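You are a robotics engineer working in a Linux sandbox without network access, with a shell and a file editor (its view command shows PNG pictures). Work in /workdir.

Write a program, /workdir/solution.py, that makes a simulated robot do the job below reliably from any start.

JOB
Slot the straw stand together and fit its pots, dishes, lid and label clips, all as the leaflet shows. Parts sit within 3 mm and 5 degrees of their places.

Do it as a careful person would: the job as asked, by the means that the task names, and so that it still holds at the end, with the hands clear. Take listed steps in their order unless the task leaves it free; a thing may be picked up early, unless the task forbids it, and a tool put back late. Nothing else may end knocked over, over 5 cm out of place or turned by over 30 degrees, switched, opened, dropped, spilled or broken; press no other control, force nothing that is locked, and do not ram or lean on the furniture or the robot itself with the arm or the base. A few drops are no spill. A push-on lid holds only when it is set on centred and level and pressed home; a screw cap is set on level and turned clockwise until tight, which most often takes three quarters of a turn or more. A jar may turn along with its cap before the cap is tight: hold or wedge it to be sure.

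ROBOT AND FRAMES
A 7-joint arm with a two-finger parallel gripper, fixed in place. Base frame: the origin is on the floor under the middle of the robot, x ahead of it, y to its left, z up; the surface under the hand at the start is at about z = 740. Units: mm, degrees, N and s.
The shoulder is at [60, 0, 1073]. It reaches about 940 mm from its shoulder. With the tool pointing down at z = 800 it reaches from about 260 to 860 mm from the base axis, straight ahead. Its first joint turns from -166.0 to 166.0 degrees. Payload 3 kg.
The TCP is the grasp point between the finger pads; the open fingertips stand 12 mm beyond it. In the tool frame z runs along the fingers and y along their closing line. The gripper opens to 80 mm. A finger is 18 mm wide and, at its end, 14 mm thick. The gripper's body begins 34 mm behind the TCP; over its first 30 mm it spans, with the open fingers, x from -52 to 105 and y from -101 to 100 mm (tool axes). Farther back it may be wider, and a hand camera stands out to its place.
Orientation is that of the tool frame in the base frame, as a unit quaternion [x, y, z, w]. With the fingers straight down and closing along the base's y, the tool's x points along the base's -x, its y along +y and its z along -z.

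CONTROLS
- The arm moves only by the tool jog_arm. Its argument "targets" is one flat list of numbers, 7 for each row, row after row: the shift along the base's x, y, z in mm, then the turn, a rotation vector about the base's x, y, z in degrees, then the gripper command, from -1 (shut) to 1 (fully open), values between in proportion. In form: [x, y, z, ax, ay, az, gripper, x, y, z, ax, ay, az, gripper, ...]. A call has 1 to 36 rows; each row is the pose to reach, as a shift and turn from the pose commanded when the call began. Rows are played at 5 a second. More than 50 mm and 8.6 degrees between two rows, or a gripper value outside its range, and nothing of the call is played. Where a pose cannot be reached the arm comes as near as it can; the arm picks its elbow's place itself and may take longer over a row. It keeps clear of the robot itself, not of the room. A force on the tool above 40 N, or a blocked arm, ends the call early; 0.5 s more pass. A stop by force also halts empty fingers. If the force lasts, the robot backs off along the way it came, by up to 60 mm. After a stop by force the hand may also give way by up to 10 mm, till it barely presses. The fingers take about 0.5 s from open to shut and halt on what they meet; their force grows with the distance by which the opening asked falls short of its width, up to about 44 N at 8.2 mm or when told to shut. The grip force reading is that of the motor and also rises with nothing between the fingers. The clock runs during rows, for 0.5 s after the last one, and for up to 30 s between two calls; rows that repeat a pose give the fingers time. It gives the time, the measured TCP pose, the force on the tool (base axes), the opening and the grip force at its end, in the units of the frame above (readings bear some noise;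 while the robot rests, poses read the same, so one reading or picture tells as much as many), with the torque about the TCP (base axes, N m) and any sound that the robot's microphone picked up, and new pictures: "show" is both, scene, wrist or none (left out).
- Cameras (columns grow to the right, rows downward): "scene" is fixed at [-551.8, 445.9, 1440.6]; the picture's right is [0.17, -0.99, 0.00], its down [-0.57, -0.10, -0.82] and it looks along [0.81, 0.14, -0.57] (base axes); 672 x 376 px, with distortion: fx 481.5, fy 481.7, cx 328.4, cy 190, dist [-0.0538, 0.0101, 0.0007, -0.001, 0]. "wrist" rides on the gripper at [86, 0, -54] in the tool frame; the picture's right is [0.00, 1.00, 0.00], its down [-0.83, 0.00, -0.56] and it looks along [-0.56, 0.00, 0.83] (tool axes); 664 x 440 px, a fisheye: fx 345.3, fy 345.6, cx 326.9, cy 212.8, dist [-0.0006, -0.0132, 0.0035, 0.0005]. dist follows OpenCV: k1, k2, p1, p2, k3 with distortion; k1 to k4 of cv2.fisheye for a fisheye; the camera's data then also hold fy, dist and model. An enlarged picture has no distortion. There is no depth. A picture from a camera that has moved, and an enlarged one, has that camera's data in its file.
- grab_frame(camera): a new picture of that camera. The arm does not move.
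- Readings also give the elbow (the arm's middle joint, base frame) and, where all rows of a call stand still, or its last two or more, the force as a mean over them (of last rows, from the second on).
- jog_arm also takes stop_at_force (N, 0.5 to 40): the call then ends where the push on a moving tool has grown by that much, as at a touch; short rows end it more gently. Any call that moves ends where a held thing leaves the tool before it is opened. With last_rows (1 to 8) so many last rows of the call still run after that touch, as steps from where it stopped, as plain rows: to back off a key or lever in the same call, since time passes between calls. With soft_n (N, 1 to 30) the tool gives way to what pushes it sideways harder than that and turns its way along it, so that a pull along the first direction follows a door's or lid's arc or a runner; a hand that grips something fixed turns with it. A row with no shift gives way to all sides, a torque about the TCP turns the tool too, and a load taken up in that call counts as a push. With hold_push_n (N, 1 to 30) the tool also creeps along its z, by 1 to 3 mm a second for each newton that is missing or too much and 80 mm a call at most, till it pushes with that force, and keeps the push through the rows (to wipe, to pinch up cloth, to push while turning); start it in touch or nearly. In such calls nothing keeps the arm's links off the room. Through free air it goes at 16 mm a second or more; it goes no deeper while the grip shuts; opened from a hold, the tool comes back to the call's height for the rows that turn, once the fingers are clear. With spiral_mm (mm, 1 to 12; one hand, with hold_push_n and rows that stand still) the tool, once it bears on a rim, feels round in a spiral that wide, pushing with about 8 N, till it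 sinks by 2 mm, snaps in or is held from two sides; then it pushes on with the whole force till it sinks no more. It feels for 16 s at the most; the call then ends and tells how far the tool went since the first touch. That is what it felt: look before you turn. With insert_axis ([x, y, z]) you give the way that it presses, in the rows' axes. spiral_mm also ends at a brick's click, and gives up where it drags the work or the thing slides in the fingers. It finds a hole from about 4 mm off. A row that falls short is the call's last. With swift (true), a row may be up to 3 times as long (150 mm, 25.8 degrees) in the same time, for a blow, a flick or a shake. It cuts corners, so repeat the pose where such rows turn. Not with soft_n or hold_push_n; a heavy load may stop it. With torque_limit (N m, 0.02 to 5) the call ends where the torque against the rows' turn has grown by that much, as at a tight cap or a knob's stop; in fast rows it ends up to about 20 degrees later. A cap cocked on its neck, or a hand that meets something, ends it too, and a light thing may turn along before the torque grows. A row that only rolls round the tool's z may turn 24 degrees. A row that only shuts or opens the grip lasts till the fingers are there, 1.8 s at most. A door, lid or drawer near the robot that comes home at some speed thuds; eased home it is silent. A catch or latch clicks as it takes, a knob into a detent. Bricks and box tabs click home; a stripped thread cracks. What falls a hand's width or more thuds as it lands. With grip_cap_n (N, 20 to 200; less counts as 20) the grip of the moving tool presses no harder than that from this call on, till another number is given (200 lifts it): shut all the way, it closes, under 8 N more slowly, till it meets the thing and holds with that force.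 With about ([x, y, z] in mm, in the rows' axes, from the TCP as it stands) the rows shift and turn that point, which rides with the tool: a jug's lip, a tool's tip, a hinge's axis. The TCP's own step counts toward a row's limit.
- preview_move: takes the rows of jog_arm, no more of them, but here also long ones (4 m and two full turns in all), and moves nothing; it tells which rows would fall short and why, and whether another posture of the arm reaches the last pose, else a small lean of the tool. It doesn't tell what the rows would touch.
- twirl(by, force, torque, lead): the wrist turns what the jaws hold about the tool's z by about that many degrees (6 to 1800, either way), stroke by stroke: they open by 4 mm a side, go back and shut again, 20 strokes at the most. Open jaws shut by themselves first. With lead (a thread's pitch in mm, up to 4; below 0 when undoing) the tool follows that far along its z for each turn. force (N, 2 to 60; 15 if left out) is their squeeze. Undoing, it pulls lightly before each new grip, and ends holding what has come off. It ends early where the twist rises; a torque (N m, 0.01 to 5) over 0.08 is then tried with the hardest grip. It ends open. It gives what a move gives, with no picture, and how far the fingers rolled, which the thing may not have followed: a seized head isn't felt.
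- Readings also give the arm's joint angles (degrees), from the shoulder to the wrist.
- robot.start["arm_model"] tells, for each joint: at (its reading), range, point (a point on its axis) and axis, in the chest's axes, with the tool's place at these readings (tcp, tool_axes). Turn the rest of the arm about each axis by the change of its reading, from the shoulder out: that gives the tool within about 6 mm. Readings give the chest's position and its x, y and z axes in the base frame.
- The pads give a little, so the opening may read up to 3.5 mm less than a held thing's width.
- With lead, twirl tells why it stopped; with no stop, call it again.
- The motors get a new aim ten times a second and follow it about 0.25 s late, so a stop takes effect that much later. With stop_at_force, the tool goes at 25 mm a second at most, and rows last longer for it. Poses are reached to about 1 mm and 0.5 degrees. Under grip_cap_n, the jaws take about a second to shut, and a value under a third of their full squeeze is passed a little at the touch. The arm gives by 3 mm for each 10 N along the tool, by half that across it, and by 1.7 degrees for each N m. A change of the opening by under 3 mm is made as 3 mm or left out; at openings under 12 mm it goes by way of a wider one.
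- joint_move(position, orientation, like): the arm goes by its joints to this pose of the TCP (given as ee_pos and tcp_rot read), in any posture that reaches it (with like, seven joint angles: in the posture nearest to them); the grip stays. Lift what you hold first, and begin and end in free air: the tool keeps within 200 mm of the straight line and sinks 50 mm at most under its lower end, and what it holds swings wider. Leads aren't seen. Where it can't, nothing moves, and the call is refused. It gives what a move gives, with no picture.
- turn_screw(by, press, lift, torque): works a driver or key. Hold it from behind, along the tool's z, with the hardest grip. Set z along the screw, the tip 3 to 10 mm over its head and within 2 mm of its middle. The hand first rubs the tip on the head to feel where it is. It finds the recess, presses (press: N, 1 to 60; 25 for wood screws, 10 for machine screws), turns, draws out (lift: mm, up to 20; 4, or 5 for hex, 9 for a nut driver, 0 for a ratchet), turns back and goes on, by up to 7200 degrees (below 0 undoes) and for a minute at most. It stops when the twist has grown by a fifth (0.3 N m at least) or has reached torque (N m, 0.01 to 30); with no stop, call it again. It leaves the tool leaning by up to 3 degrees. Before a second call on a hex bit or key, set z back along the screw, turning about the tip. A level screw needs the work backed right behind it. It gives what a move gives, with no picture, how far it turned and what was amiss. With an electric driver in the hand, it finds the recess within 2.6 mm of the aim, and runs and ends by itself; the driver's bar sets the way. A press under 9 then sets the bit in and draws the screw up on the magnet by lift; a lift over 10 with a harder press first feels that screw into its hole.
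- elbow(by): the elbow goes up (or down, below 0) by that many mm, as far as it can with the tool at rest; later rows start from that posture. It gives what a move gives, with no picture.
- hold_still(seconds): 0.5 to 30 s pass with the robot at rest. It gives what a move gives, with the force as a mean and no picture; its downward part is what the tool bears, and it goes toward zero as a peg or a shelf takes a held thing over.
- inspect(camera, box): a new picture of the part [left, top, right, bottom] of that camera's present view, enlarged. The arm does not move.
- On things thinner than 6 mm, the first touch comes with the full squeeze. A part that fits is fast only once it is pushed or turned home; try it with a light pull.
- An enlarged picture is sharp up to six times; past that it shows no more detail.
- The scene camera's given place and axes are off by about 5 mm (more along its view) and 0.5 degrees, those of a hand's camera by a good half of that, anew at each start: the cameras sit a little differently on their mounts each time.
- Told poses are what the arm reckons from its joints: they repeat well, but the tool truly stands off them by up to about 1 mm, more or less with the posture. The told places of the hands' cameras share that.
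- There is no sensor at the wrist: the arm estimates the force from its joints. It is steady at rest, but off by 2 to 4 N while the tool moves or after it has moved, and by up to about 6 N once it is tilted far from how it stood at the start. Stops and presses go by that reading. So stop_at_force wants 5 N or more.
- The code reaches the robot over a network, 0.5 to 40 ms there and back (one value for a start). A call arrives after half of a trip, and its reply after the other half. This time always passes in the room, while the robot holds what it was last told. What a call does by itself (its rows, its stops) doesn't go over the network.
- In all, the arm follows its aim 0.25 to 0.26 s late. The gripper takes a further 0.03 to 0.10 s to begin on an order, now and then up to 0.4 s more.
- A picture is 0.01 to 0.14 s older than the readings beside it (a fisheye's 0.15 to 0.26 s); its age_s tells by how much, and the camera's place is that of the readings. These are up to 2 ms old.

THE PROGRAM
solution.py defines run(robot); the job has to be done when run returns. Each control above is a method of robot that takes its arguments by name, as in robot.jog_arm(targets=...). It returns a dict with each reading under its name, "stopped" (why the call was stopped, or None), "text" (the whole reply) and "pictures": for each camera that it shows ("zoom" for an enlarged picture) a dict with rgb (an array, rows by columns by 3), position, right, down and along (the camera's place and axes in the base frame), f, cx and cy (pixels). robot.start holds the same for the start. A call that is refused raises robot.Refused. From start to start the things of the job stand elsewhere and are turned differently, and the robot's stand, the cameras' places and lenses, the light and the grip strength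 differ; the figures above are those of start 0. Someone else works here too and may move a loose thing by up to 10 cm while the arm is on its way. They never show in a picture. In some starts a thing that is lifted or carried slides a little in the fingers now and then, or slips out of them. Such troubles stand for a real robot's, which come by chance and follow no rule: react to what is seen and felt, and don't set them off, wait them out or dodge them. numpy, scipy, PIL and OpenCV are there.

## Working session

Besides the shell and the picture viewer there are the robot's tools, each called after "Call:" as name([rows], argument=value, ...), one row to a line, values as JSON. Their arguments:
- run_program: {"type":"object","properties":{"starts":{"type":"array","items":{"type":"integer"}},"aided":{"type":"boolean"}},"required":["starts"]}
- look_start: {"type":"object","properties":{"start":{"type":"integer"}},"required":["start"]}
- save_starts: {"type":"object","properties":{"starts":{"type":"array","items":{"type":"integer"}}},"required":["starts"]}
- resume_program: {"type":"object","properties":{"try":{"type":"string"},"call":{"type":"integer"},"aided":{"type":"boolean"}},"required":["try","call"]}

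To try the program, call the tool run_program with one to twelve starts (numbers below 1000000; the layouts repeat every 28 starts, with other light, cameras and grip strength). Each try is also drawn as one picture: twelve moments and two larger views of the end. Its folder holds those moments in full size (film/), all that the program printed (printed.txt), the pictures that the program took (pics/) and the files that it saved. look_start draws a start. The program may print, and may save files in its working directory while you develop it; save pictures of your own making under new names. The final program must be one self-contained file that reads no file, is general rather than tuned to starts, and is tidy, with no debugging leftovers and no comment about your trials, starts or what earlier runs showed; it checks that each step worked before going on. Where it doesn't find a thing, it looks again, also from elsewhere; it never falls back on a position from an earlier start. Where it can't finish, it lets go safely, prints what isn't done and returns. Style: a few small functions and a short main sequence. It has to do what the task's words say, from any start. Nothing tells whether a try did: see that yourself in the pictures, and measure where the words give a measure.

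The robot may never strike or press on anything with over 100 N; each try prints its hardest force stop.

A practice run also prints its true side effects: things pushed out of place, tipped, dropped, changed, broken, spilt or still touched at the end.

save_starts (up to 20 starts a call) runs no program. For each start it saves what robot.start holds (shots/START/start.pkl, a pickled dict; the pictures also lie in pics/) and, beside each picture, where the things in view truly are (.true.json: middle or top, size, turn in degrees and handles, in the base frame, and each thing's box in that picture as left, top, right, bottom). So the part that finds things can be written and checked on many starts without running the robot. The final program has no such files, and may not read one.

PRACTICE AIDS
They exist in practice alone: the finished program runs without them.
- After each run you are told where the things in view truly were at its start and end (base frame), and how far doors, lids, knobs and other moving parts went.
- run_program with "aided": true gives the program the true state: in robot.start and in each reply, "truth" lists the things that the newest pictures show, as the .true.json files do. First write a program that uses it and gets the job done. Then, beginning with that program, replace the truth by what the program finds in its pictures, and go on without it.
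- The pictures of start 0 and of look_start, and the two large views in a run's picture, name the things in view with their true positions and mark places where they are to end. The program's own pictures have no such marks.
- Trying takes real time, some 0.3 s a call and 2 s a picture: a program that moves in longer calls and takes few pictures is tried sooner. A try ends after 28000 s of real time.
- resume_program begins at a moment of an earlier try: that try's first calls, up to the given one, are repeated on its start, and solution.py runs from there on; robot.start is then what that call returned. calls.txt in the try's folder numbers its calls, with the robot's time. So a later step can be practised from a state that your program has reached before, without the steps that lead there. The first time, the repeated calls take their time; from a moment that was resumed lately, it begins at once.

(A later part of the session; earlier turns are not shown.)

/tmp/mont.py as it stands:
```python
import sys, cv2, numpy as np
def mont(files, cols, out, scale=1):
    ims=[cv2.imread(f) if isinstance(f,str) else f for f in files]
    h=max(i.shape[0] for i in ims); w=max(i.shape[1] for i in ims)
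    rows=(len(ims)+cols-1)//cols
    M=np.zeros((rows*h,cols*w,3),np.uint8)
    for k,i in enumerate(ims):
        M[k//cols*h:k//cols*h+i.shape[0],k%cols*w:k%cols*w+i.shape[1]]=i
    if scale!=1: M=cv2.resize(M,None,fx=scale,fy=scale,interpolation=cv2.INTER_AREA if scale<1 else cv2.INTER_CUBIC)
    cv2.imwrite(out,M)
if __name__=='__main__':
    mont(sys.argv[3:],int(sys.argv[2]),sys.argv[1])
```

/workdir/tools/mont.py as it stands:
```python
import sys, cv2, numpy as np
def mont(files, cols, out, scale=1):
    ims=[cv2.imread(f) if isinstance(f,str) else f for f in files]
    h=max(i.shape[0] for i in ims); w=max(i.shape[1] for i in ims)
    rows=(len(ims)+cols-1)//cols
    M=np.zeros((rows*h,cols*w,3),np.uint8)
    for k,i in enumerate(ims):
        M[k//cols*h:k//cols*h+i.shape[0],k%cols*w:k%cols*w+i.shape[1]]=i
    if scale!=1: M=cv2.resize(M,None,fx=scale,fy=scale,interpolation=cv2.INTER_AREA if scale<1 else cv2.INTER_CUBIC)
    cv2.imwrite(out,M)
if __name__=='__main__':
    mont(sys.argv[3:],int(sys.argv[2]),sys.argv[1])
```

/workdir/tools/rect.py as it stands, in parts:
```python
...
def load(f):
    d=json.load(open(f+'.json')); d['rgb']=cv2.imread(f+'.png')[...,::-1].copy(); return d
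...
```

```bash
cd /workdir; cat src/d_arm.py src/e_plan.py
```

```text
# ---------------------------------------------------------------- the arm

SHOULDER = np.array([60.0, 0.0, 1073.0])
DOWN = frame(pitch=180)


def raised(pose, height):
    return frame(z=height) @ pose


def to_polar(pose):
    """Radius, bearing and height of the tool, its turn from the bearing, and two angles of lean."""
    offset = pose[:3, 3] - SHOULDER
    _, _, sine, cosine = Rotation.from_matrix((pose @ DOWN)[:3, :3]).as_quat()
    yaw = np.degrees(2 * np.arctan2(sine, cosine))
    lean = difference(DOWN, frame(yaw=-yaw) @ pose)[3:5]
    return np.r_[norm(offset[:2]), heading(offset), pose[2, 3], (yaw - heading(offset) + 135) % 360 - 135, lean]


def from_polar(radius, bearing, height, turn, lean_x=0.0, lean_y=0.0):
    place = frame(*SHOULDER[:2], height, bearing) @ frame(radius, yaw=turn)
    return place @ nudge([0, 0, 0, lean_x, lean_y, 0]) @ DOWN


def wrist_of(pose):
    """Where the wrist is, seen from the shoulder; the arm stretches to 719 mm."""
    tool, outward = pose[:3, 2], unit((pose[:3, 3] - SHOULDER) * (1, 1, 0))
    return pose[:3, 3] - SHOULDER - 207 * tool - 88 * unit(outward - (outward @ tool) * tool)


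def within_reach(pose):
    """Whether the arm gets the tool there with its elbow up and its wrist clear of its limits."""
    wrist, tool, outward = wrist_of(pose), pose[:3, 2], unit((pose[:3, 3] - SHOULDER) * (1, 1, 0))
    stretch = norm(wrist)
    forearm = np.arcsin(wrist[2] / stretch) - np.arccos(min((stretch ** 2 + 47500) / (786 * stretch), 1)) - 0.21
    bend = np.degrees(forearm - np.arctan2(tool[2], tool @ outward))
    return 250 < stretch < 717 and bend > -15 and -100 < to_polar(pose)[3] < 190


def drawn_in(pose):
    """The pose, brought as much nearer as the arm's length asks."""
    excess = max(norm(wrist_of(pose)) - 717, 0)
    return frame(*-excess * unit((pose[:3, 3] - SHOULDER) * (1, 1, 0))) @ pose


def leg(start, end):
    """Poses on a way round the arm's base from one polar place to another, with a halt at the end."""
    change = end - start
    length = norm([change[0], change[2], np.radians(change[1]) * max(start[0], end[0])])
    turn = abs(change[1] + change[3]) + norm(change[4:])
    count = int(max(length / 40, turn / 7.5)) + 1
    return [drawn_in(from_polar(*(start + change * min(k / count, 1)))) for k in range(1, count + 2)]


def straight(start, goal, step):
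    """Poses on the straight way from start to goal, with a halt at the end."""
    change, pivot = difference(start, goal), frame(*start[:3, 3])
    count = int(max(norm(change[:3]) / step, norm(change[3:]) / 5)) + 1
    return [pivot @ nudge(change * min(k / count, 1)) @ inv(pivot) @ start for k in range(1, count + 2)]


class Arm:
    """Moves the hand and takes pictures; HAND.pose follows it."""

    def __init__(self, robot):
        self.robot, self.opening, self.moved = robot, 80.0, False
        self.bias = np.eye(4)
        self.read(robot.start)
        self.wide = self.view(robot.start["pictures"]["wrist"])

    def read(self, reply):
        self.reply, self.gap = reply, reply["finger_gap"]
        self.told = frame(*reply["ee_pos"])
        self.told[:3, :3] = Rotation.from_quat(reply["tcp_rot"]).as_matrix()
        HAND.pose = self.told @ self.bias

    def view(self, picture):
        view = View(picture, self.gap)
        self.bias, HAND.pose = inv(self.told) @ view.hand, view.hand
        return view

    def look(self, points=None):
        """The wrist camera's whole picture, or an enlarged one of these points."""
        if self.moved:
            self.moved = False
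            self.read(self.robot.hold_still(seconds=0.5))
        if points is None:
            return self.view(self.robot.grab_frame(camera="wrist")["pictures"]["wrist"])
        size = np.array(self.wide.rgb.shape[1::-1]) * (1, 0.85)
        pixels = np.clip(self.wide.project(apply(inv(CAMERA.world()), points)), 0, size)
        half = np.clip(np.ptp(pixels, axis=0).max() / 2 + 25, 60, size[1] / 2)
        middle = np.clip((pixels.min(0) + pixels.max(0)) / 2, half, size - half)
        corners = [int(value) for value in (*(middle - half), *(middle + half))]
        return self.view(self.robot.inspect(camera="wrist", box=corners)["pictures"]["zoom"])

    def follow(self, poses, **options):
        """Moves through the poses; tells why the move was stopped, if it was."""
        self.moved = True
        for first in range(0, len(poses), 22):
            rows = [[*difference(HAND.pose, pose), self.opening / 40 - 1] for pose in poses[first:first + 22]]
            self.read(self.robot.jog_arm(targets=np.ravel(rows).tolist(), **options))
            if self.reply["stopped"]:
                return self.reply["stopped"]
        return None

    def move(self, poses, **options):
        """Moves through the poses, where nothing should be in the way."""
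        stopped = self.follow(poses, **options)
        if stopped:
            raise Mishap(stopped)

    def feel(self, poses, force):
        """Moves through the poses until something pushes back with this force."""
        stopped = self.follow(poses, stop_at_force=force)
        if stopped and "force" not in stopped:
            raise Mishap(stopped)

    def line(self, goal, step=25.0, **options):
        self.move(straight(HAND.pose, goal, step), **options)

    def travel(self, goal, floor):
        """Goes up till the tool is at floor or higher, across, and down to the goal."""
        stops = [to_polar(HAND.pose), to_polar(goal)]
        stops[1:1] = [np.r_[stop[:2], max(stop[2], floor), stop[3:]] for stop in stops]
        if abs(stops[0][1] - stops[-1][1]) > 12 or abs(stops[0][3] - stops[-1][3]) > 25:
            stops[2:2] = [np.r_[np.clip(stop[0], 480, 640), stop[1:4], np.clip(stop[4:], -20, 20)] for stop in stops[1:3]]
        self.move([pose for start, end in zip(stops, stops[1:]) if norm(end - start) > 0.5 for pose in leg(start, end)])

    def grip(self, opening):
        """Drives the fingers to this opening, on the spot."""
        self.opening = float(np.clip(opening, 0, 80))
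        self.follow([HAND.pose] * 3)


# ---------------------------------------------------------------- the parts and how to hold them

Grip = namedtuple("Grip", "cost pose width squeeze")  # the tool in the part's frame; squeeze < 0 spreads
Plan = namedtuple("Plan", "cost grip goal drop")      # the part is let go by drop above its goal
NO_PLAN = Plan(np.inf, None, None, 0)


def grips(spots, closing, width, squeeze=12.0, sides=(0, 180)):
    """Grips at the spots (x, y, z, cost) that lean about the closing line; side 180 has the camera at +x."""
    return [Grip(cost + (lean / 15) ** 2 / 2 + abs(lean) / 20, frame(x, y, z, closing + side, lean) @ DOWN, width, squeeze)
            for x, y, z, cost in spots for side in sides for lean in range(-50, 51, 5)]


def panel_grips():
    """These, and those of the boards, let the camera see the part's near end."""
    return (grips([(18, 0, 73, 0), (24, 0, 79, 0.5), (36, 0, 84, 1.5)], 0, 8, sides=[180])
            + grips([(-26, 0, 61, 4), (12, 0, 73, 3)], 0, 8, sides=[0]))


def board_grips(height):
    spots = [(x, 0, height - depth, (x - 40) / 10 + cost) for x in (40, 55, 70) for depth, cost in ((8, 0), (3, 1), (0, 2))]
    return grips(spots, 0, 8, sides=[180]) + grips(np.array(spots) * (-1, 1, 1, 1), 0, 8, sides=[0])


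def tub_grips(width, height, wall):
    sides = [(x, side * (width - wall) / 2, height - 5, 3 + abs(x) / 10) for side in (1, -1) for x in (0, 18, -18)]
    ends = [(side * (37 - wall / 2), y, height + rise, cost) for side in (1, -1)
            for y, rise, cost in ((0, -5, 4), (3.5, 3.5, 6), (-3.5, 3.5, 6))]
    inside = [(0, 0, height + rise, cost) for rise, cost in ((-1, 0), (2, 0.5))]
    outside = [(x, 0, height - 10, 2 + abs(x) / 10) for x in (0, 18, -18)]
    lengthwise = [(0, y, height - 6, 8) for y in (0, 6, -6)]
    return (grips(inside, 90, 45 - 2 * wall, -9) + grips(outside, 0, width) + grips(lengthwise, 90, 74)
            + grips(sides, 0, wall) + grips(ends, 90, wall))


def lid_grips():
    return [grip for closing in range(0, 180, 30)
            for grip in grips([(0, 0, z, abs(closing - 90) / 60 + z / 2 - 13) for z in (26, 28)], closing, 17.4)]


def clip_grips():
    return grips([(x, 0, 28, abs(x) / 8) for x in (0, 16, -16)], 0, 14.6)


class Part(Thing):
    """A part of the stand. Its seat is its place on the base, into which it slides by entry mm."""

    def __init__(self, name, shape, colour, ways, seat, entry, press=0.0):
        super().__init__(name, shape, colour)
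        self.grips, self.seat, self.entry, self.press = sorted(ways, key=lambda grip: grip.cost), seat, entry, press
        self.flips = [np.eye(4)] + [frame(yaw=180)] * (name != "panel")
        self.drops = (0, 20, 26) if name == "medium board" else (0,)


def make_parts():
    """The parts in the leaflet's order. On the base, x is to the right and y to the back."""
    panel, pot, dish = panel_shape(), tub_shape(52, 100, 8, 2.4, 2, 1.0), tub_shape(36, 46, 6, 2.7, 2, 0.2)
    boards = (("tall", 120, 45.5, 54), ("medium", 66, 33.5, -8), ("low", 36, 18.5, -54))
    sides = (("green", -42), ("yellow", 42))
    return ([Part("panel", panel, "brown", panel_grips(), frame(x, 0, 8, 90), 10) for x in (0, -84, 84)]
            + [Part(f"{size} board", board_shape(height, slot), "wood", board_grips(height), frame(0, y, 18), top - 10)
               for (size, height, slot, y), top in zip(boards, (100, 76, 46))]
            + [Part(f"{colour} pot", pot, colour, tub_grips(52, 100, 2.4), frame(x, 23, 18), 120) for colour, x in sides]
            + [Part("dish", dish, "white", tub_grips(36, 46, 2.7), frame(x, -31, 18), 66) for _, x in sides]
            + [Part("lid", lid_shape(), "brown", lid_grips(), frame(-42, -31, 58), 26, press=20)]
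            + [Part(f"{colour} clip", clip_shape(), colour, clip_grips(), frame(x, 54, 126), 12, press=30) for colour, x in sides])


def opening_for(grip):
    return min(grip.width + grip.squeeze, 80)


def clearance(shape, pose, others):
    """How far a shape at this pose stays from the table and the other (shape, pose) pairs, up to 10 mm."""
    points = apply(pose, shape.edges[:, 0])
    least = min(points[:, 2].min() - TABLE_Z, 10)
    for other, place in others:
        local = apply(inv(place), points)
        near = ((local > other.corners.min(0) - 10) & (local < other.corners.max(0) + 10)).all(1)
        if near.any():
            back = apply(inv(pose) @ place, other.edges[:, 0])
            least = min(least, other.distance(local[near]).min(), shape.distance(back).min())
    return least


def hand_cost(part, grip, pose, others, rise=25):
    """The cost of having the open hand round the part at this pose; infinite where it can't be."""
    tool = pose @ grip.pose
    if not (within_reach(tool) and within_reach(raised(tool, rise))):
        return np.inf
    room = clearance(hand_shape(opening_for(grip), True), tool, [(part.shape, pose)] + others)
    if grip.squeeze < 0:
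        room = min(room, clearance(hand_shape(grip.width + 2), tool, others) + 1)
    return max(4.5 - room, 0) / 2 + max(norm(wrist_of(tool)) - 700, 0) / 5 if room > 1.8 else np.inf


def plan_move(part, start, goals, others, drops=(0,)):
    """The best way to take the part from start to one of the goals in one grip, or None."""
    best = NO_PLAN
    for grip in part.grips:
        if grip.cost >= best.cost:
            break
        cost = grip.cost + hand_cost(part, grip, start, others)
        for drop, goal in product(drops, goals):
            if cost + drop / 5 < best.cost:
                total = cost + drop / 5 + hand_cost(part, grip, raised(goal, drop), others, part.entry + 8)
                if total < best.cost:
                    best = Plan(total, grip, goal, drop)
    return best if best.grip else None
```

```bash
cd /workdir; cat src/f_bench.py
```

```text
# ---------------------------------------------------------------- keeping track of the things

UPRIGHT = [np.eye(4)]
ON_TABLE = (np.eye(4), (5, 5, 0.3, 0.05, 0.05, 5))
IN_SEAT = (np.eye(4), (1.5, 1.5, 3, 1.5, 1.5, 1))
FOUND, SEEN = 0.3, 0.55  # the least score of a search, and the least share of an outline, that count


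def outline(*things):
    return np.vstack([apply(thing.world(), thing.shape.corners) for thing in things])


def middle_of(thing):
    return apply(thing.world(), thing.shape.middle[None])[0]


def spots_round(middle, radius, step=10):
    grid = np.mgrid[-radius:radius:step, -radius:radius:step].reshape(2, -1).T
    return middle[:2] + grid[norm(grid, axis=1) < radius]


def restings(shape):
    """The poses in which the shape can lie on a level top, with its middle over the origin."""
    hull, poses = ConvexHull(shape.corners), []
    for plane in np.unique(hull.equations.round(3), axis=0):
        face = shape.corners[abs(shape.corners @ plane[:3] + plane[3]) < 0.6]
        foot = shape.middle - (shape.middle @ plane[:3] + plane[3]) * plane[:3]
        pose = np.eye(4)
        pose[:3, :3] = Rotation.align_vectors([[0, 0, -1]], [plane[:3]])[0].as_matrix()
        pose[:3, 3] = -rotate(pose, foot)
        flat = apply(pose, face)[:, :2].astype(np.float32)
        if cv2.pointPolygonTest(cv2.convexHull(flat), (0, 0), True) > 3:
            poses.append(pose)
    return poses


class Bench:
    """The arm, and what is known of the things on the table."""

    def __init__(self, robot):
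        self.arm, self.parts, self.things = Arm(robot), make_parts(), []
        self.base = Thing("base", base_shape(), "wood")
        self.leaflet = Thing("leaflet", leaflet_shape(), "white")
        self.rests = [Thing(f"{kind} rest", rest_shape(), "black") for kind in ("panel", "board")]
        for k, part in enumerate(self.parts[:6]):
            part.parent, part.pose = self.rests[k // 3], frame(0, 52 - 52 * (k % 3), 8)
        scene = robot.start["pictures"]["scene"]
        eye, along = np.array(scene["position"]), np.array(scene["along"])
        self.bearing = heading(eye + along * (TABLE_Z - eye[2]) / along[2] - SHOULDER)

    def group(self, thing):
        return [thing] + [part for part in self.parts if part.parent is thing]

    def others(self, *things):
        return [(other.shape, other.world()) for other in self.things if other not in things]

    def floor(self, goal):
        """The tool's height from which on the hand and its load pass over everything."""
        held = [part for part in self.parts if part.parent is HAND]
        top = outline(*(thing for thing in self.things if thing not in held + [self.leaflet]))[:, 2].max()
        load = np.vstack([hand_shape(80, True).corners] + [apply(part.pose, part.shape.corners) for part in held])
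        return max(top, TABLE_Z + 100) + 25 - min(rotate(pose, load)[:, 2].min() for pose in (HAND.pose, goal))

    def travel(self, goal):
        self.arm.travel(goal, self.floor(goal))

    def sweep(self, radius, shift):
        """Pictures of the whole table, and spots all over it."""
        views = []
        for bearing in self.bearing + shift + np.arange(-48, 49, 16):
            self.arm.travel(from_polar(radius, bearing, 1110, 90, -12, 24), 1050)
            views.append(self.arm.look())
        spots = spots_round(SHOULDER, 1150)
        offsets = spots - SHOULDER[:2]
        return views, spots[(norm(offsets, axis=1) > 300) & (abs(heading(offsets.T) - self.bearing) < 62)]

    def search(self, thing, views, spots, ways=UPRIGHT, least=FOUND):
        """Looks for a thing together with what stands on it; tells whether it was found."""
        group = self.group(thing)
        shown = [member for member in group if member not in self.rests] or group
        shape = merged(*((t.shape, tuple((np.eye(4) if t is thing else t.pose).ravel())) for t in shown))
        known = [other for other in self.things if other not in group]
        reach, yaws = (1150, self.bearing + np.array([-50, 50])) if thing is self.leaflet else (960, (0, 360))
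        spots = spots[norm(spots - SHOULDER[:2], axis=1) < reach]
        poses, merits = candidates(shape, {member.colour for member in shown}, ways, spots, yaws, views, known)
        log("search", thing.name, merits.round(2), to_polar(poses[0])[:3].round(), round(heading(poses[0][:, 0]) - self.bearing))  #DBG
        if merits[0] < least:
            return False
        thing.pose, thing.parent, self.things = poses[0], None, known + group
        return True

    def find(self, things, views, spots):
        """Finds each of the things, from elsewhere where these views don't show it."""
        for thing in things:
            places = [(540, -3), (660, 13)]
            while not self.search(thing, views, spots, least=0.15 if thing is self.leaflet else FOUND):
                if not places:
                    raise Mishap(f"the {thing.name} is not to be seen")
                views, spots = self.sweep(*places.pop())

    def calibrate(self):
        """Finds how the camera sits on the hand, from pictures of the base from all sides."""
        radius, bearing = to_polar(self.base.world())[:2]
        views = []
        for height, turn in ((1000, 180), (900, 180), (900, 90), (900, 0), (900, -90)):
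            self.travel(from_polar(min(radius, 760), bearing, height, turn))
            views.append(self.arm.look(outline(self.base)))
        freedom = {self.base: ON_TABLE, CAMERA: (np.eye(4), (3, 3, 3, 0.4, 0.4, 0.4))}
        share = fit([self.base], freedom, views, self.things, (8, 6, 5, 4, 3, 2, 1.2, 0.8, 0.5, 0.4, 0.4))
        note("calibrated", share, difference(LENS, CAMERA.pose), views[2], [self.base], self)  #DBG
        return share > 0.7

    def survey(self):
        """Finds all things, and calibrates the camera on the way."""
        for radius, shift in ((600, 5), (560, 13), (640, -3)):
            CAMERA.pose, self.things = LENS, []
            views, spots = self.sweep(radius, shift)
            View.cast = chroma(np.median(np.vstack([view.rgb[20:280, 200:460] for view in views]), (0, 1)))
            self.find([*self.rests[::-1], self.base], views, spots)
            if self.calibrate():
                return self.find([*self.rests, *self.parts[6:8], *self.parts[10:], self.leaflet, *self.parts[8:10]], views, spots)
        raise Mishap("the base is not to be seen clearly")

    def look_at(self, thing, tool):
        """Brings the camera over the thing, with the hand turned like this tool pose."""
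        slant = rotate(tool, np.array([-0.4, 0, 0.92]))
        pose = frame(*middle_of(thing) - (tool @ LENS)[:3, 3]) @ tool
        distance = max(2.5 * thing.shape.radius, 170, (pose[2, 3] - self.floor(tool)) / slant[2])
        self.arm.opening = 80
        self.travel(frame(*-distance * slant) @ pose)

    def settle(self, thing, view, without=None, reaches=(3, 2, 1.2, 0.8, 0.5, 0.4)):
        """Fits a thing that stands on the table, with what it carries."""
        thing.pose = frame(*thing.pose[:2, 3], TABLE_Z, heading(thing.pose[:, 0]))
        shown = [member for member in self.group(thing) if member is not without]
        return fit(shown, {thing: ON_TABLE}, [view], self.things, reaches)

    def refresh(self, view):
        """Follows up the things in view, in case one has been moved."""
        for thing in [t for t in self.things if not t.parent and t is not self.leaflet and t.pose[2, 2] > 0.9]:
            if view.shows(view.placing(thing), thing.shape, 30) and len(visible_edges(view, thing, self.things)) > 40:
                before = thing.pose
                share = self.settle(thing, view, reaches=(5, 3, 2, 1.2))
                log("refresh", thing.name, round(share, 2), difference(before, thing.pose)[[0, 1, 5]])  #DBG
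                if share < SEEN:
                    self.search(thing, [view], spots_round(before[:3, 3], 130))
                    if self.settle(thing, view, reaches=(5, 3, 2, 1.2)) < max(share + 0.15, SEEN):
                        thing.pose = before
                    log("refreshed", thing.name, difference(before, thing.pose)[[0, 1, 5]])  #DBG

    def hunt(self, thing, near, wide):
        """Looks for a thing that is not where it was, however it lies: near a point, or on the whole table."""
        self.arm.opening = 80
        radius, bearing = to_polar(frame(*near))[:2]
        views, spots = [], spots_round(near, 200)
        for turn, lean in ((0, 10), (90, 20), (180, 10)):
            self.travel(from_polar(np.clip(radius, 450, 760), bearing, 990, turn, 0, lean))
            views.append(self.arm.look())
        if wide:
            more, spots = self.sweep(600, RANDOM.uniform(-3, 13))
            views += more
        ways = restings(thing.shape) if thing in self.parts else UPRIGHT
        return self.search(thing, views, spots, ways + [frame(z=8)] * (thing in self.parts[:6]))

    def measure(self, part):
        """Measures from close by where a loose part stands."""
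        view, before = self.arm.look(outline(part)), part.pose
        level = inv(part.world()) @ frame(*middle_of(part))
        share = refit(part, (level, (2, 2, 0.3, 0.1, 0.1, 2)), view, self.things)
        note("measured", share, difference(before, part.pose), view, [part], self)  #DBG
        if share < SEEN:
            part.pose = before
            raise Lost(part, "it is not where it was")

    def find_stand(self, view, without=None):
        """Measures where the stand is."""
        before = self.base.pose
        share = self.settle(self.base, view, without)
        if share < SEEN:
            self.base.pose = before
            self.refresh(self.arm.look())
            share = self.settle(self.base, view, without)
        note("stand", share, difference(before, self.base.pose)[[0, 1, 2, 5]], view, self.group(self.base), self)  #DBG
        if share < SEEN:
            raise Lost(self.base, "the stand is not where it was")

    def sight(self, part):
        """Measures, in one picture, how the part sits in the hand and where the stand is."""
        view, before = self.arm.look(outline(part, self.base)), part.pose
        share = refit(part, (inv(part.pose), (1, 0.3, 1, 0.5, 1, 0.5)), view, self.things)
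        note("in hand", share, difference(before, part.pose), view, [part], self)  #DBG
        if share < 0.4:
            raise Lost(part, "it is not in the hand")
        self.find_stand(view)

    def check(self, part, seat):
        """Measures how a part sits in the stand; tells by how much it is off its seat."""
        tools = [self.base.world() @ frame(yaw=yaw) @ DOWN for yaw in (55, 125)]
        self.look_at(part, min(tools, key=lambda tool: abs(to_polar(tool)[3] - 45)))
        view = self.arm.look(outline(part, self.base))
        self.find_stand(view, part)
        share = refit(part, IN_SEAT, view, self.things, SEEN + 0.1)
        note("checked", share, difference(seat, part.pose), view, [part], self)  #DBG
        if share < SEEN:
            raise Lost(part, "it is not in its place")
        return difference(seat, part.pose)
```

```bash
cd /workdir; cat src/g_work.py
```

```text
# ---------------------------------------------------------------- the work

def plan_fitting(bench, part, start=None):
    """The best way to take the part into its seat in one grip, or None."""
    goals = [bench.base.world() @ part.seat @ flip for flip in part.flips]
    return plan_move(part, part.world() if start is None else start, goals, bench.others(part), part.drops)


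def free_places(bench, part):
    """A few roomy places for the part, among the things and so surely on the table."""
    feet = np.array([thing.world()[:2, 3] for thing in bench.things if not thing.parent and thing is not part], np.float32)
    spots = np.array([spot for spot in spots_round(feet.mean(0), 600, 20)
                      if cv2.pointPolygonTest(cv2.convexHull(feet), tuple(spot), True) > 10])
    taken = np.vstack([apply(pose, shape.edges[::4, 0])[:, :2] for shape, pose in bench.others(part)])
    room = cdist(spots, taken).min(1) - norm(part.shape.corners[:, :2], axis=1).max()
    merit = np.minimum(room, 70) - abs(norm(spots - SHOULDER[:2], axis=1) - 560) / 8 - 100 * (room < 15)
    return distinct(part.shape, np.array([frame(*spots[k], TABLE_Z) for k in np.argsort(-merit)[:30:5]]), 3)


def plan_stopover(bench, part):
    """The best way to set the part down where it is easier to take on."""
    for place in free_places(bench, part):
        goals = [place @ frame(yaw=yaw) for yaw in range(0, 360, 30)]
        costs = np.array([(plan_fitting(bench, part, goal) or NO_PLAN).cost for goal in goals])
        for slack in (0.5, 4, np.inf):
            plan = plan_move(part, part.world(), np.array(goals)[costs <= costs.min() + slack], bench.others(part))
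            if plan:
                return plan
    raise Mishap("the hand can't get at it")


def layout_cost(bench, pose):
    """How hard the whole job is with the base at this pose."""
    before, total = [(thing, thing.pose, thing.parent) for thing in bench.things], 0
    bench.base.pose = pose
    for part in bench.parts:
        plan = plan_fitting(bench, part)
        seated = pose @ part.seat
        total += plan.cost if plan else 15 if plan_move(part, seated, [seated], bench.others(part), part.drops) else 60
        part.pose, part.parent = part.seat, bench.base
    for thing, thing.pose, thing.parent in before:
        pass
    return total


def arrange(bench):
    """Chooses which side of the base is the front; tells how far to draw the base in, if the arm is too short."""
    here, inward = bench.base.pose, frame(*-43 * unit((bench.base.pose[:3, 3] - SHOULDER) * (1, 1, 0)))
    options = [(0, np.eye(4))] + [(20 + abs(yaw) / 5, inv(here) @ inward @ here @ frame(yaw=yaw)) for yaw in (0, 15, -15)]
    best = np.inf, None, None
    for (extra, shift), flip in product(options, (frame(), frame(yaw=180))):
        others = bench.others(bench.base)
        if extra < best[0] - 25 and (not extra or clearance(bench.base.shape, raised(here @ shift, 5), others) > 4):
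            cost = extra + layout_cost(bench, here @ shift @ flip)
            log("arrange", extra, round(cost, 1))  #DBG
            if cost < best[0]:
                best = cost, here @ flip, flip @ shift @ flip if extra else None
    _, bench.base.pose, shift = best
    return shift


def pick(bench, part, grip):
    """Grips the part and lifts it off."""
    arm = bench.arm
    arm.opening = opening_for(grip)
    bench.travel(raised(part.world() @ grip.pose, 35))
    bench.measure(part)
    tool = part.world() @ grip.pose
    arm.move(straight(HAND.pose, raised(tool, 30), 8) + straight(raised(tool, 30), tool, 8), stop_at_force=10)
    arm.grip(grip.width - grip.squeeze)
    state("gripped", arm)  #DBG
    if abs(arm.gap - grip.width) > 4.5:
        arm.grip(opening_for(grip))
        raise Mishap("the fingers missed it")
    part.attach(HAND)
    arm.line(drawn_in(raised(HAND.pose, 25)), 8)


def release(bench, part, grip, parent=None):
    """Lets the part go and lifts the hand off it."""
    part.attach(parent)
    bench.arm.grip(opening_for(grip))
    bench.arm.line(drawn_in(raised(HAND.pose, 35)), 10)


def set_down(bench, part, grip, goal):
    """Stands the held part on the table."""
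    tool = goal @ inv(part.pose)
    bench.travel(raised(tool, 25))
    bench.arm.feel(straight(HAND.pose, raised(tool, -8), 4), 7)
    state("set down %s" % difference(tool, HAND.pose).round(2), bench.arm)  #DBG
    release(bench, part, grip)
    part.pose = frame(*part.pose[:2, 3], TABLE_Z, heading(part.pose[:, 0]))


def ways_in(part, drop):
    """Ways into a seat, as poses relative to it. A panel goes corner first and up to the groove's end."""
    if part.name != "panel":
        return [[frame(z=part.entry + 6), frame(z=drop or -8)]]
    steps = ((-3, 16, 5), (-3, 4, 5), (1.5, 4, 5), (2.2, 4, 2.5), (3, 4, 0), (3, -8, 0))
    return [[frame(end * (67 + along), 0, height, pitch=end * tip) @ frame(-67 * end) for along, height, tip in steps]
            for end in (1, -1)]


def insert(bench, part, seat, drop):
    """Lines the held part up over its seat and lowers it in."""
    def tool_at(offset):
        return bench.base.world() @ seat @ offset @ inv(part.pose)

    def height():
        return HAND.pose[2, 3] - tool_at(frame(z=drop))[2, 3]

    arm = bench.arm
    way = min(ways_in(part, drop), key=lambda way: norm(wrist_of(tool_at(way[0]))))
    bench.travel(raised(tool_at(way[0]), max(bench.floor(tool_at(way[0])) - tool_at(way[0])[2, 3], 0)))
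    bench.sight(part)
    for _ in range(4):
        for _ in range(3):
            arm.line(tool_at(way[0]))
            bench.sight(part)
            if norm(difference(HAND.pose, tool_at(way[0]))) < 1.5:
                break
        stops = [HAND.pose] + [tool_at(offset) for offset in way]
        arm.feel([pose for start, end in zip(stops, stops[1:]) for pose in straight(start, end, 4)], 10)
        state("lowered %s" % difference(tool_at(np.eye(4)), HAND.pose).round(2), arm)  #DBG
        if part.press and height() < part.entry - 2:
            arm.feel(straight(HAND.pose, tool_at(frame(z=-15)), 3), part.press)
            state("pressed %s" % difference(tool_at(np.eye(4)), HAND.pose).round(2), arm)  #DBG
        if height() < 2:
            return
        arm.line(raised(HAND.pose, tool_at(way[0])[2, 3] - HAND.pose[2, 3]), 8)
    raise Mishap("it does not go in")


def install(bench, part, shift):
    """Takes one part to its seat, by way of a handier place if need be, and checks how it sits."""
    for _ in range(3):
        plan = plan_fitting(bench, part)
        direct, plan = bool(plan), plan or plan_stopover(bench, part)
        bench.look_at(part, part.world() @ plan.grip.pose)
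        before = part.world()
        bench.refresh(bench.arm.look())
        if norm(difference(before, part.world())) > 10:
            continue
        log("==", part.name, direct, round(plan.cost, 1), plan.grip.width, to_polar(plan.grip.pose)[5].round(), plan.grip.pose[:3, 3], plan.drop, to_polar(part.world() @ plan.grip.pose).round(), to_polar(plan.goal @ plan.grip.pose).round())  #DBG
        seat = min((part.seat @ flip for flip in part.flips), key=lambda seat: norm(difference(bench.base.world() @ seat, plan.goal)))
        bench.grip = plan.grip
        pick(bench, part, plan.grip)
        if not direct:
            set_down(bench, part, plan.grip, plan.goal)
            continue
        insert(bench, part, seat, plan.drop)
        if shift is not None:
            bench.arm.line(bench.base.pose @ shift @ inv(bench.base.pose) @ HAND.pose, 4, stop_at_force=15)
            bench.base.pose = bench.base.pose @ shift
        release(bench, part, plan.grip, bench.base)
        part.pose = seat
        off = bench.check(part, seat)
        if norm(off[:3]) > 2.8 or norm(off[3:]) > 4:
            log("NOT HOME", part.name)  #DBG
        part.pose = seat
        return
    raise Mishap("it could not be taken")


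def recover(bench, part, trouble, wide):
    """Frees the hand after a mishap and finds again what was lost."""
    lost = trouble.thing if isinstance(trouble, Lost) else None
    if part.parent is HAND and abs(bench.arm.gap - bench.grip.width) > 4.5:
        lost = part
    near = middle_of(lost or part)
    if part.parent is HAND and lost is not part:
        set_down(bench, part, bench.grip, free_places(bench, part)[0] @ frame(yaw=heading(part.world()[:, 0])))
    if part.parent is HAND:
        part.attach(None)
    if lost:
        bench.hunt(lost, near, wide)


def run(robot):
    bench = Bench(robot)
    done = []
    try:
        bench.survey()
        shift = arrange(bench)
        for part in bench.parts:
            for attempt in range(4):
                try:
                    install(bench, part, None if done else shift)
                    break
                except Mishap as trouble:
                    print(f"{part.name}: {trouble}")
                    recover(bench, part, trouble, attempt > 1)
            else:
                raise Mishap(f"the {part.name} could not be fitted")
            done.append(part)
    except (Mishap, robot.Refused) as trouble:
        print(f"Stopped: {trouble}. Not fitted:", ", ".join(part.name for part in bench.parts if part not in done))
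    bench.arm.line(drawn_in(raised(HAND.pose, 1050 - HAND.pose[2, 3])))
```

```bash
cd /workdir; cat tools/dev.py tools/dbg.py tools/rp.py tools/ev.py tools/e5.py tools/e5.sh tools/lg.sh tools/mk.sh tools/mkdev.sh tools/tr.py; ls runs/013_start1 | head -30; ls runs/013_start1/pics | wc -l
```

```text
# ---- development aids
import pickle, time, traceback
np.set_printoptions(precision=2, suppress=True, linewidth=200)
COUNT, BENCH, STATES, SEEN_AT, CLOCK = [0], [], {}, {}, {}
def log(*words):
    print('    ', *words, flush=True)
def note(tag, share, change, view, shown, bench):
    print('  %3d %s %s %.2f %s t=%.0f' % (view.number, tag, shown[0].name, share, np.round(change, 2), bench.arm.reply['time_s']), flush=True)
    cv2.imwrite('d%03d_%s.jpg' % (view.number, tag.split()[0]), draw(view, shown, bench.things))
def state(tag, arm):
    r = arm.reply
    print('      ', tag, 'F', r['contact_force'], 'gap', r['finger_gap'], 'j', np.round(r['joint angles']).astype(int).tolist(), (r['stopped'] or '')[:18], flush=True)
class Proxy:
    def __init__(self, robot):
        self.robot, self.start, self.Refused, self.calls = robot, robot.start, robot.Refused, 0
        self.truth(robot.start)
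    def truth(self, r):
        for t in r.get('truth', []):
            old = SEEN_AT.setdefault(t['name'], []); c = np.array(t['centre'] + [t['yaw'], t['tilt']])
            k = min(range(len(old)), key=lambda k: norm(old[k][:3] - c[:3])) if old else None
            if k is None or (norm(old[k][:3] - c[:3]) > 30 and len(old) < {'cross panel': 3, 'sugar dish': 2}.get(t['name'], 1)): old.append(c)
            elif norm(old[k][:3] - c[:3]) > 4 or abs(old[k][4] - c[4]) > 2:
                if norm(c[:3] - HAND.pose[:3, 3]) > 90 or c[4] > 3: print('   TRUTH', t['name'], old[k], '->', c, 'pic', COUNT[0])
                old[k] = c
    def __getattr__(self, name):
        def call(**kw):
            t0 = time.time(); r = getattr(self.robot, name)(**kw); self.calls += 1
            CLOCK[name] = CLOCK.get(name, 0) + time.time() - t0
            extra = [l for l in r['text'].split('\n') if any(w in l for w in ('sound', 'heard', 'micro', 'click', 'thud'))]
            if extra or (r['stopped'] and 'changed by as much' not in r['stopped']): print('   EVENT call', self.calls, 't=%.0f' % r['time_s'], r['stopped'], extra, r['ee_pos'], 'gap', r['finger_gap'])
            if r['pictures']: self.truth(r); COUNT[0] += 1; self.last = r
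            return r
        return call
_view, _init, _run = Arm.view, Bench.__init__, run
def view_hook(self, picture):
    v = _view(self, picture); v.number = COUNT[0]
    if BENCH:
        b = BENCH[0]; every = [b.base, b.leaflet] + b.rests + b.parts
        STATES[v.number] = dict(picture={k: x for k, x in picture.items() if k != 'rgb'}, gap=self.gap, camera=CAMERA.pose, cast=View.cast, hand=HAND.pose, call=self.robot.calls,
            things=[(t.pose, 'hand' if t.parent is HAND else every.index(t.parent) if t.parent else None, t in b.things) for t in every], truth=self.robot.last.get('truth'))
    return v
def init_hook(self, robot):
    _init(self, robot); BENCH.append(self)
Arm.view, Bench.__init__ = view_hook, init_hook
def run(robot):
    t0 = time.time()
    try: _run(Proxy(robot))
    except Exception: print(traceback.format_exc())
    pickle.dump(STATES, open('states.pkl', 'wb'))
    print('real %.0f s' % (time.time() - t0), {k: round(v) for k, v in CLOCK.items()})
    print(' ' * 3000)


def draw(view, shown, things, up=1):
    im = np.clip(view.rgb * (235 / np.percentile(view.rgb, 99.5)), 0, 255).astype(np.uint8)[..., ::-1].copy()
    if up != 1: im = cv2.resize(im, None, fx=up, fy=up, interpolation=cv2.INTER_CUBIC)
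    for t in shown:
        E = visible_edges(view, t, things)
        if not len(E): continue
        m = Trace(view, t, E, 8)
        ok = ((m.strength > 0.05) * (abs(m.offsets) < 3 * np.hypot(0.15 * m.scale, 0.4)[:, None])).any(1)
        for q, o, l in zip(m.pixels, ok, m.outline):
            cv2.circle(im, tuple(int(round(16 * ((v + .5) * up - .5))) for v in q), 22 if l else 12, (255, 0, 0) if o else (0, 0, 255), -1, cv2.LINE_AA, 4)
    return im
exec(open('/workdir/tools/load.py').read()); exec(open('/workdir/tools/layouts.py').read())
class R: pass
_B={}
def bench_for(s):
    if s not in _B:
        r=R(); r.start=pickle.load(open(f'/workdir/shots/{s%28 if s%28<20 else 0}/start.pkl','rb')); _B[s]=Bench(r)
    return _B[s]
_S={}
def states(run):
    d=glob.glob(f'/workdir/runs/{run}')[0]
    if d not in _S: _S[d]=pickle.load(open(d+'/states.pkl','rb'))
    return d,_S[d]
def view_of(run,n):
    d,S=states(run); st=S[n]; pic=dict(st['picture']); pic['rgb']=cv2.imread(sorted(glob.glob(d+'/pics/*.png'),key=lambda f:int(f.split('/')[-1].split('_')[0]))[n+1])[...,::-1]
    v=View(pic,st['gap']); v.number=n; return v
def replay(run,n):
    d,S=states(run); st=S[n]; b=bench_for(0)
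    every=[b.base,b.leaflet]+b.rests+b.parts; b.things=[]
    for t,(pose,par,known) in zip(every,st['things']):
        t.pose=pose; t.parent=HAND if par=='hand' else None if par is None else every[par]
        if known: b.things.append(t)
    CAMERA.pose,View.cast,HAND.pose=st['camera'],st['cast'],st['hand']
    return b,view_of(run,n)
exec(open('/workdir/tools/rp.py').read())
import re
INV={v:k for k,v in NAMES.items()}
def ops(run):
    d,S=states(run); out=[]
    for l in open(d+'/printed.txt'):
        m=re.match(r' +(\d+) (measured|in hand|stand|checked) ([a-z ]+) (\d\.\d+) ',l)
        if m and int(m[1]) in S: out.append((int(m[1]),m[2],m[3],float(m[4])))
    return out
def truth_err(run,n,t):
    c=middle_of(t); W=t.world()
    L=[x for x in states(run)[1][n]['truth'] or [] if x['name']==INV[t.name]]
    if not L: return np.full(5,np.nan)
    x=min(L,key=lambda x:norm(x['centre']-c))
    e=(c-x['centre'])@W[:3,:3]
    return np.r_[e,(heading(W[:,0])-x['yaw']-90*(t.name=='panel')+90)%180-90,np.degrees(np.arccos(min(W[2,2],1)))-x['tilt']]
def target(b,op,name):
    if op=='stand': return b.base
    if op=='in hand': return [p for p in b.parts if p.parent is HAND][0]
    return min((p for p in b.parts if p.name==name),key=lambda p:norm((middle_of(p)-HAND.pose[:3,3])[:2]) if op=='measured' else -b.parts.index(p)*(p.parent is b.base))
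exec(open('tools/ev.py').read())
FR={'stand':lambda t:(np.eye(4),(2,2,.3,.05,.05,2),(5,5,.1,.01,.01,2)),
    'in hand':lambda t:(inv(t.pose),(1,.4,1,.5,1,.5),(5,.7,5,.5,6,.5)),
    'measured':lambda t:(inv(t.world())@frame(*middle_of(t)),(2,2,.3,.1,.1,2),(5,5,.1,.01,.01,5)),
    'checked':lambda t:(np.eye(4),(1.5,1.5,2,1.5,1.5,1),(2,2,8,2,3,1))}
which=sys.argv[1].split(','); pert=float(sys.argv[2]); rng=np.random.default_rng(0); N=bad=0; t0=time.time()
for run in sys.argv[3:]:
    O=ops(run); checked={n:name for n,op,name,_ in O if op=='checked'}
    for n,op,name,sh in O:
        if op not in which: continue
        b,v=replay(run,n); t=target(b,op,name); shown=[t]
        if op in('stand','checked'):
            w=target(b,'checked',checked[n]) if n in checked else None
            b.base.pose=frame(*b.base.pose[:2,3],TABLE_Z,heading(b.base.pose[:,0]))
            grp=[x for x in b.group(b.base) if x is not w]
            if op=='stand': shown=grp
            else: refit(grp,b.base,FR['stand'](b.base),v,b.things)
        fr=FR[op](t); e0=truth_err(run,n,t)
        if pert:
            refit(shown,t,fr,v,b.things); ref=t.pose; t.pose=t.pose@fr[0]@nudge(rng.uniform(-1,1,6)*fr[2]*pert)@inv(fr[0]); e0=truth_err(run,n,t)
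        LEAPS.clear(); s=refit(shown,t,fr,v,b.things); e=truth_err(run,n,t); N+=1
        if abs(e[:3]).max()>1.9 or abs(e[3:]).max()>1.6 or s<.65:
            bad+=1; print(run[4:],n,op,t.name,'%.2f'%s,e0.round(1),'->',e.round(1),[l[:2] for l in np.array(LEAPS,object).tolist()])
print(N,'fits',bad,'bad','%.2f s each'%((time.time()-t0)/N))
#!/bin/bash
cd /workdir; export OMP_NUM_THREADS=1; w=$1; p=$2; shift 2; R=("$@"); h=$(( (${#R[@]}+1)/2 ))
python3 tools/e5.py "$w" $p "${R[@]:0:$h}" > /tmp/a.txt 2>&1 & python3 tools/e5.py "$w" $p "${R[@]:$h}" > /tmp/b.txt 2>&1; wait; cat /tmp/a.txt /tmp/b.txt | sed 's/np.float[0-9]*//g; s/  */ /g' | cut -c1-170
#!/bin/bash
# compact log: only unusual lines
python3 - "$@" <<'P'
import sys,re,glob
for d in sys.argv[1:]:
  for f in sorted(glob.glob(f'/workdir/runs/{d}/printed.txt')):
    print('-----',f.split('/')[-2]); head=''
    for l in open(f):
        l=l.rstrip()
        if not l.strip(): continue
        nums=[float(x) for x in re.findall(r'-?\d+\.?\d*(?:e-?\d+)?',l[l.find('['):l.find(']')])] if '[' in l else []
        m=re.search(r' (\d\.\d+) \[',l); share=float(m.group(1)) if m else 1
        big=max(map(abs,nums),default=0)
        if l.strip().startswith('=='):
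            head=l
            if 'False' not in l: continue
            head=''
        elif 'TRUTH' in l or 'gripped' in l or 'arrange' in l: continue
        elif ' refresh ' in l and share>0.6 and big<6: continue
        elif ' search ' in l and 'leaflet' not in l and nums[0]>0.45 and head=='': continue
        elif ' search leaflet' in l and nums[0]>0.3: continue
        elif re.search(r'\d (measured|in hand|stand|checked) ',l) and share>0.68 and big<(1.6 if 'stand' not in l else 4.6): continue
        elif 'calibrated' in l and share>.8: continue
        elif ('lowered' in l or 'pressed' in l or 'set down' in l) and (abs(nums[2])<1.5 or 'medium' in head and abs(nums[2]-26)<1.5): continue
        if head.strip(): print(re.sub(' +',' ',head)[:130]); head=' '
        print(re.sub(' +',' ',l)[:170])
P
#!/bin/bash
cd /workdir; cat src/*.py "$@" > solution.py; python3 -m py_compile solution.py
#!/bin/bash
cd /workdir; tools/mk.sh tools/dbg.py tools/dev.py "$@"
import pickle,sys,glob
d=glob.glob('/workdir/runs/'+sys.argv[1])[0]; S=pickle.load(open(d+'/states.pkl','rb'))
for n in range(int(sys.argv[3]),int(sys.argv[4])+1):
    if n in S: print(n,'call',S[n]['call'],S[n]['hand'][:3,3].round(),[(t['centre'],t['yaw'],t['tilt']) for t in S[n]['truth'] if sys.argv[2] in t['name']])
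calls.txt
d010_calibrated.jpg
d014_measured.jpg
d015_in.jpg
d015_stand.jpg
d016_in.jpg
d016_stand.jpg
d017_checked.jpg
d017_stand.jpg
d019_measured.jpg
d020_in.jpg
d020_stand.jpg
d021_in.jpg
d021_stand.jpg
d022_in.jpg
d022_stand.jpg
d023_in.jpg
d023_stand.jpg
d024_in.jpg
d024_stand.jpg
d025_in.jpg
d025_stand.jpg
d027_measured.jpg
d028_in.jpg
d028_stand.jpg
d029_in.jpg
d029_stand.jpg
d030_checked.jpg
d030_stand.jpg
d032_measured.jpg
148
```

View /workdir/start0/pics/000_scene.png

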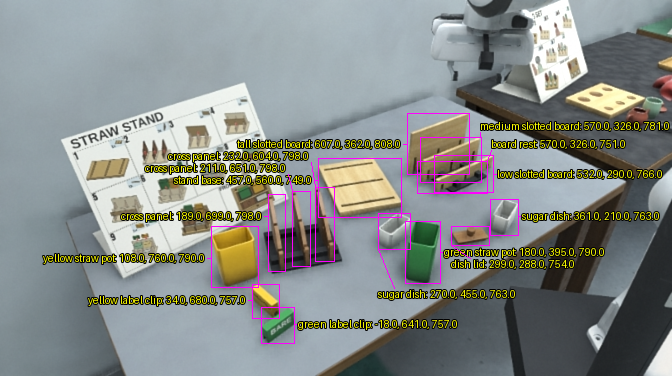

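```bash
cd /workdir; python3 - <<'E'
import json,glob
f=glob.glob('shots/0/pics/*scene*.true.json')[0]
for t in json.load(open(f)) if isinstance(json.load(open(f)),list) else json.load(open(f))['things']: print(t)
E
cat tools/load.py tools/layouts.py | head -60; grep -n "lid" runs/013_start9/printed.txt | cut -c1-200
```

```text
{'name': 'stand base', 'centre': [457.0, 560.0, 749.0], 'size': [216.0, 156.0, 18.0], 'yaw': -155.0, 'tilt': 0, 'foot_top_z': [740.0, 758.0], 'box': [318, 158, 401, 217]}
{'name': 'cross panel', 'centre': [189.0, 699.0, 798.0], 'size': [8.0, 134.0, 100.0], 'yaw': -66.0, 'tilt': 0, 'foot_top_z': [748.0, 848.0], 'box': [268, 194, 285, 271]}
{'name': 'low slotted board', 'centre': [532.0, 290.0, 766.0], 'size': [204.0, 8.0, 36.0], 'yaw': -46.0, 'tilt': 0, 'foot_top_z': [748.0, 784.0], 'box': [434, 155, 493, 192]}
{'name': 'cross panel', 'centre': [211.0, 651.0, 798.0], 'size': [8.0, 134.0, 100.0], 'yaw': -66.0, 'tilt': 0, 'foot_top_z': [748.0, 848.0], 'box': [292, 191, 310, 266]}
{'name': 'medium slotted board', 'centre': [570.0, 326.0, 781.0], 'size': [204.0, 8.0, 66.0], 'yaw': -46.0, 'tilt': 0, 'foot_top_z': [748.0, 814.0], 'box': [420, 137, 481, 182]}
{'name': 'cross panel', 'centre': [232.0, 604.0, 798.0], 'size': [8.0, 134.0, 100.0], 'yaw': -66.0, 'tilt': 0, 'foot_top_z': [748.0, 848.0], 'box': [315, 187, 334, 261]}
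{'name': 'tall slotted board', 'centre': [607.0, 362.0, 808.0], 'size': [204.0, 8.0, 120.0], 'yaw': -46.0, 'tilt': 0, 'foot_top_z': [748.0, 868.0], 'box': [407, 113, 469, 174]}
{'name': 'green straw pot', 'centre': [180.0, 395.0, 790.0], 'size': [74.0, 52.0, 100.0], 'yaw': -9.0, 'tilt': 0, 'foot_top_z': [740.0, 840.0], 'box': [405, 221, 440, 283]}
{'name': 'sugar dish', 'centre': [361.0, 210.0, 763.0], 'size': [74.0, 36.0, 46.0], 'yaw': 155.0, 'tilt': 0, 'foot_top_z': [740.0, 786.0], 'box': [490, 199, 518, 235]}
{'name': 'green label clip', 'centre': [-18.0, 641.0, 757.0], 'size': [62.0, 15.0, 34.0], 'yaw': 144.0, 'tilt': 0, 'foot_top_z': [740.0, 774.0], 'box': [261, 307, 294, 343]}
{'name': 'yellow straw pot', 'centre': [108.0, 760.0, 790.0], 'size': [74.0, 52.0, 100.0], 'yaw': 125.0, 'tilt': 0, 'foot_top_z': [740.0, 840.0], 'box': [211, 226, 258, 287]}
{'name': 'sugar dish', 'centre': [270.0, 455.0, 763.0], 'size': [74.0, 36.0, 46.0], 'yaw': -32.0, 'tilt': 0, 'foot_top_z': [740.0, 786.0], 'box': [378, 213, 410, 249]}
{'name': 'yellow label clip', 'centre': [34.0, 680.0, 757.0], 'size': [62.0, 15.0, 34.0], 'yaw': -126.0, 'tilt': 0, 'foot_top_z': [740.0, 774.0], 'box': [252, 284, 279, 318]}
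{'name': 'dish lid', 'centre': [299.0, 288.0, 754.0], 'size': [74.0, 36.0, 29.0], 'yaw': -68.0, 'tilt': 0, 'foot_top_z': [740.0, 769.0], 'box': [451, 226, 489, 245]}
{'name': 'board rest', 'centre': [570.0, 326.0, 751.0], 'size': [130.0, 150.0, 22.0], 'yaw': -46.0, 'tilt': 0, 'foot_top_z': [740.0, 762.0], 'box': [417, 161, 487, 193]}
import glob, sys, pickle, time
sys.path.insert(0, '/workdir/tools')
from mont import mont
for _f in sorted(glob.glob('/workdir/src/*.py')) + ['/workdir/tools/dbg.py']:
    exec(compile(open(_f).read(), _f, 'exec'))
np.set_printoptions(precision=2, suppress=True, linewidth=200)
def log(*w): print('    ', *w)
def note(tag, share, change, view, shown, bench): print('  ', tag, shown[0].name, round(share, 2), np.round(change, 2))
import json
NAMES={'cross panel':'panel','tall slotted board':'tall board','medium slotted board':'medium board','low slotted board':'low board','green straw pot':'green pot','yellow straw pot':'yellow pot','sugar dish':'dish','dish lid':'lid','green label clip':'green clip','yellow label clip':'yellow clip','stand base':'base','panel rest':'panel rest','board rest':'board rest','leaflet':'leaflet'}
def truth_poses(items):
    out={}
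    seen=set()
    for t in items:
        if t['name'] not in NAMES: continue
        k=(t['name'],tuple(t['centre']))
        if k in seen: continue
        seen.add(k); n=NAMES[t['name']]
        out.setdefault(n,[]).append(frame(*t['centre'][:2],t['foot_top_z'][0],t['yaw']+(90 if n=='panel' else 0)))
    if 'panel rest' not in out and len(out.get('panel',[]))==3: out['panel rest']=[frame(*np.mean([p[:2,3] for p in out['panel']],0),740,heading(out['panel'][0][:,0]))]
    if 'board rest' not in out and 'medium board' in out: out['board rest']=[frame(z=-8)@out['medium board'][0]]
    return out
def layout(s):
    items=[]
    for f in glob.glob(f'/workdir/shots/{s}/pics/*.true.json'):
        J=json.load(open(f)); items+=J if isinstance(J,list) else J.get('things',J)
    return truth_poses(items)
9:     search lid [0.75 0.73 0.38 0.38] [629. -17. 740.] -58
44:     refresh lid 0.76 [-3.37  2.23 -0.83]
215:     refresh lid 0.8 [-0.42 -1.49  0.63]
246:     refresh lid 0.72 [ 4.14 -1.3  -0.07]
279:     refresh lid 0.81 [-1.76 -0.15 -0.32]
316:     refresh lid 0.75 [-0.26  0.93  0.15]
318:     == lid True 1.0 17.4 0.0 [ 0.  0. 28.] 0 [628. -17. 768.  38.   0.  -0.] [705. -10. 826.   8.  -0.  -0.]
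324:   66 measured lid 0.96 [ 1.07  1.07  0.09 -0.01  0.01 -0.02] t=529
331:   67 in hand lid 0.86 [ 0.75 -0.53 -0.67  0.52  0.26  0.02] t=539
335:   68 in hand lid 0.85 [-0.72  0.07  0.2   0.94 -4.36  0.35] t=541
339:   TRUTH dish lid [ 753. -128.  844.   88.    0.] -> [ 753. -127.  844.   88.    4.] pic 68
340:   69 in hand lid 0.81 [-0.12 -0.04 -0.06 -0.02 -0.34  0.12] t=543
349:   TRUTH dish lid [ 753. -127.  844.   88.    4.] -> [ 754. -129.  811.   88.    0.] pic 69
351:   70 checked lid 0.72 [ 0.5   0.46 -1.96  0.02  0.03  0.03] t=556
```

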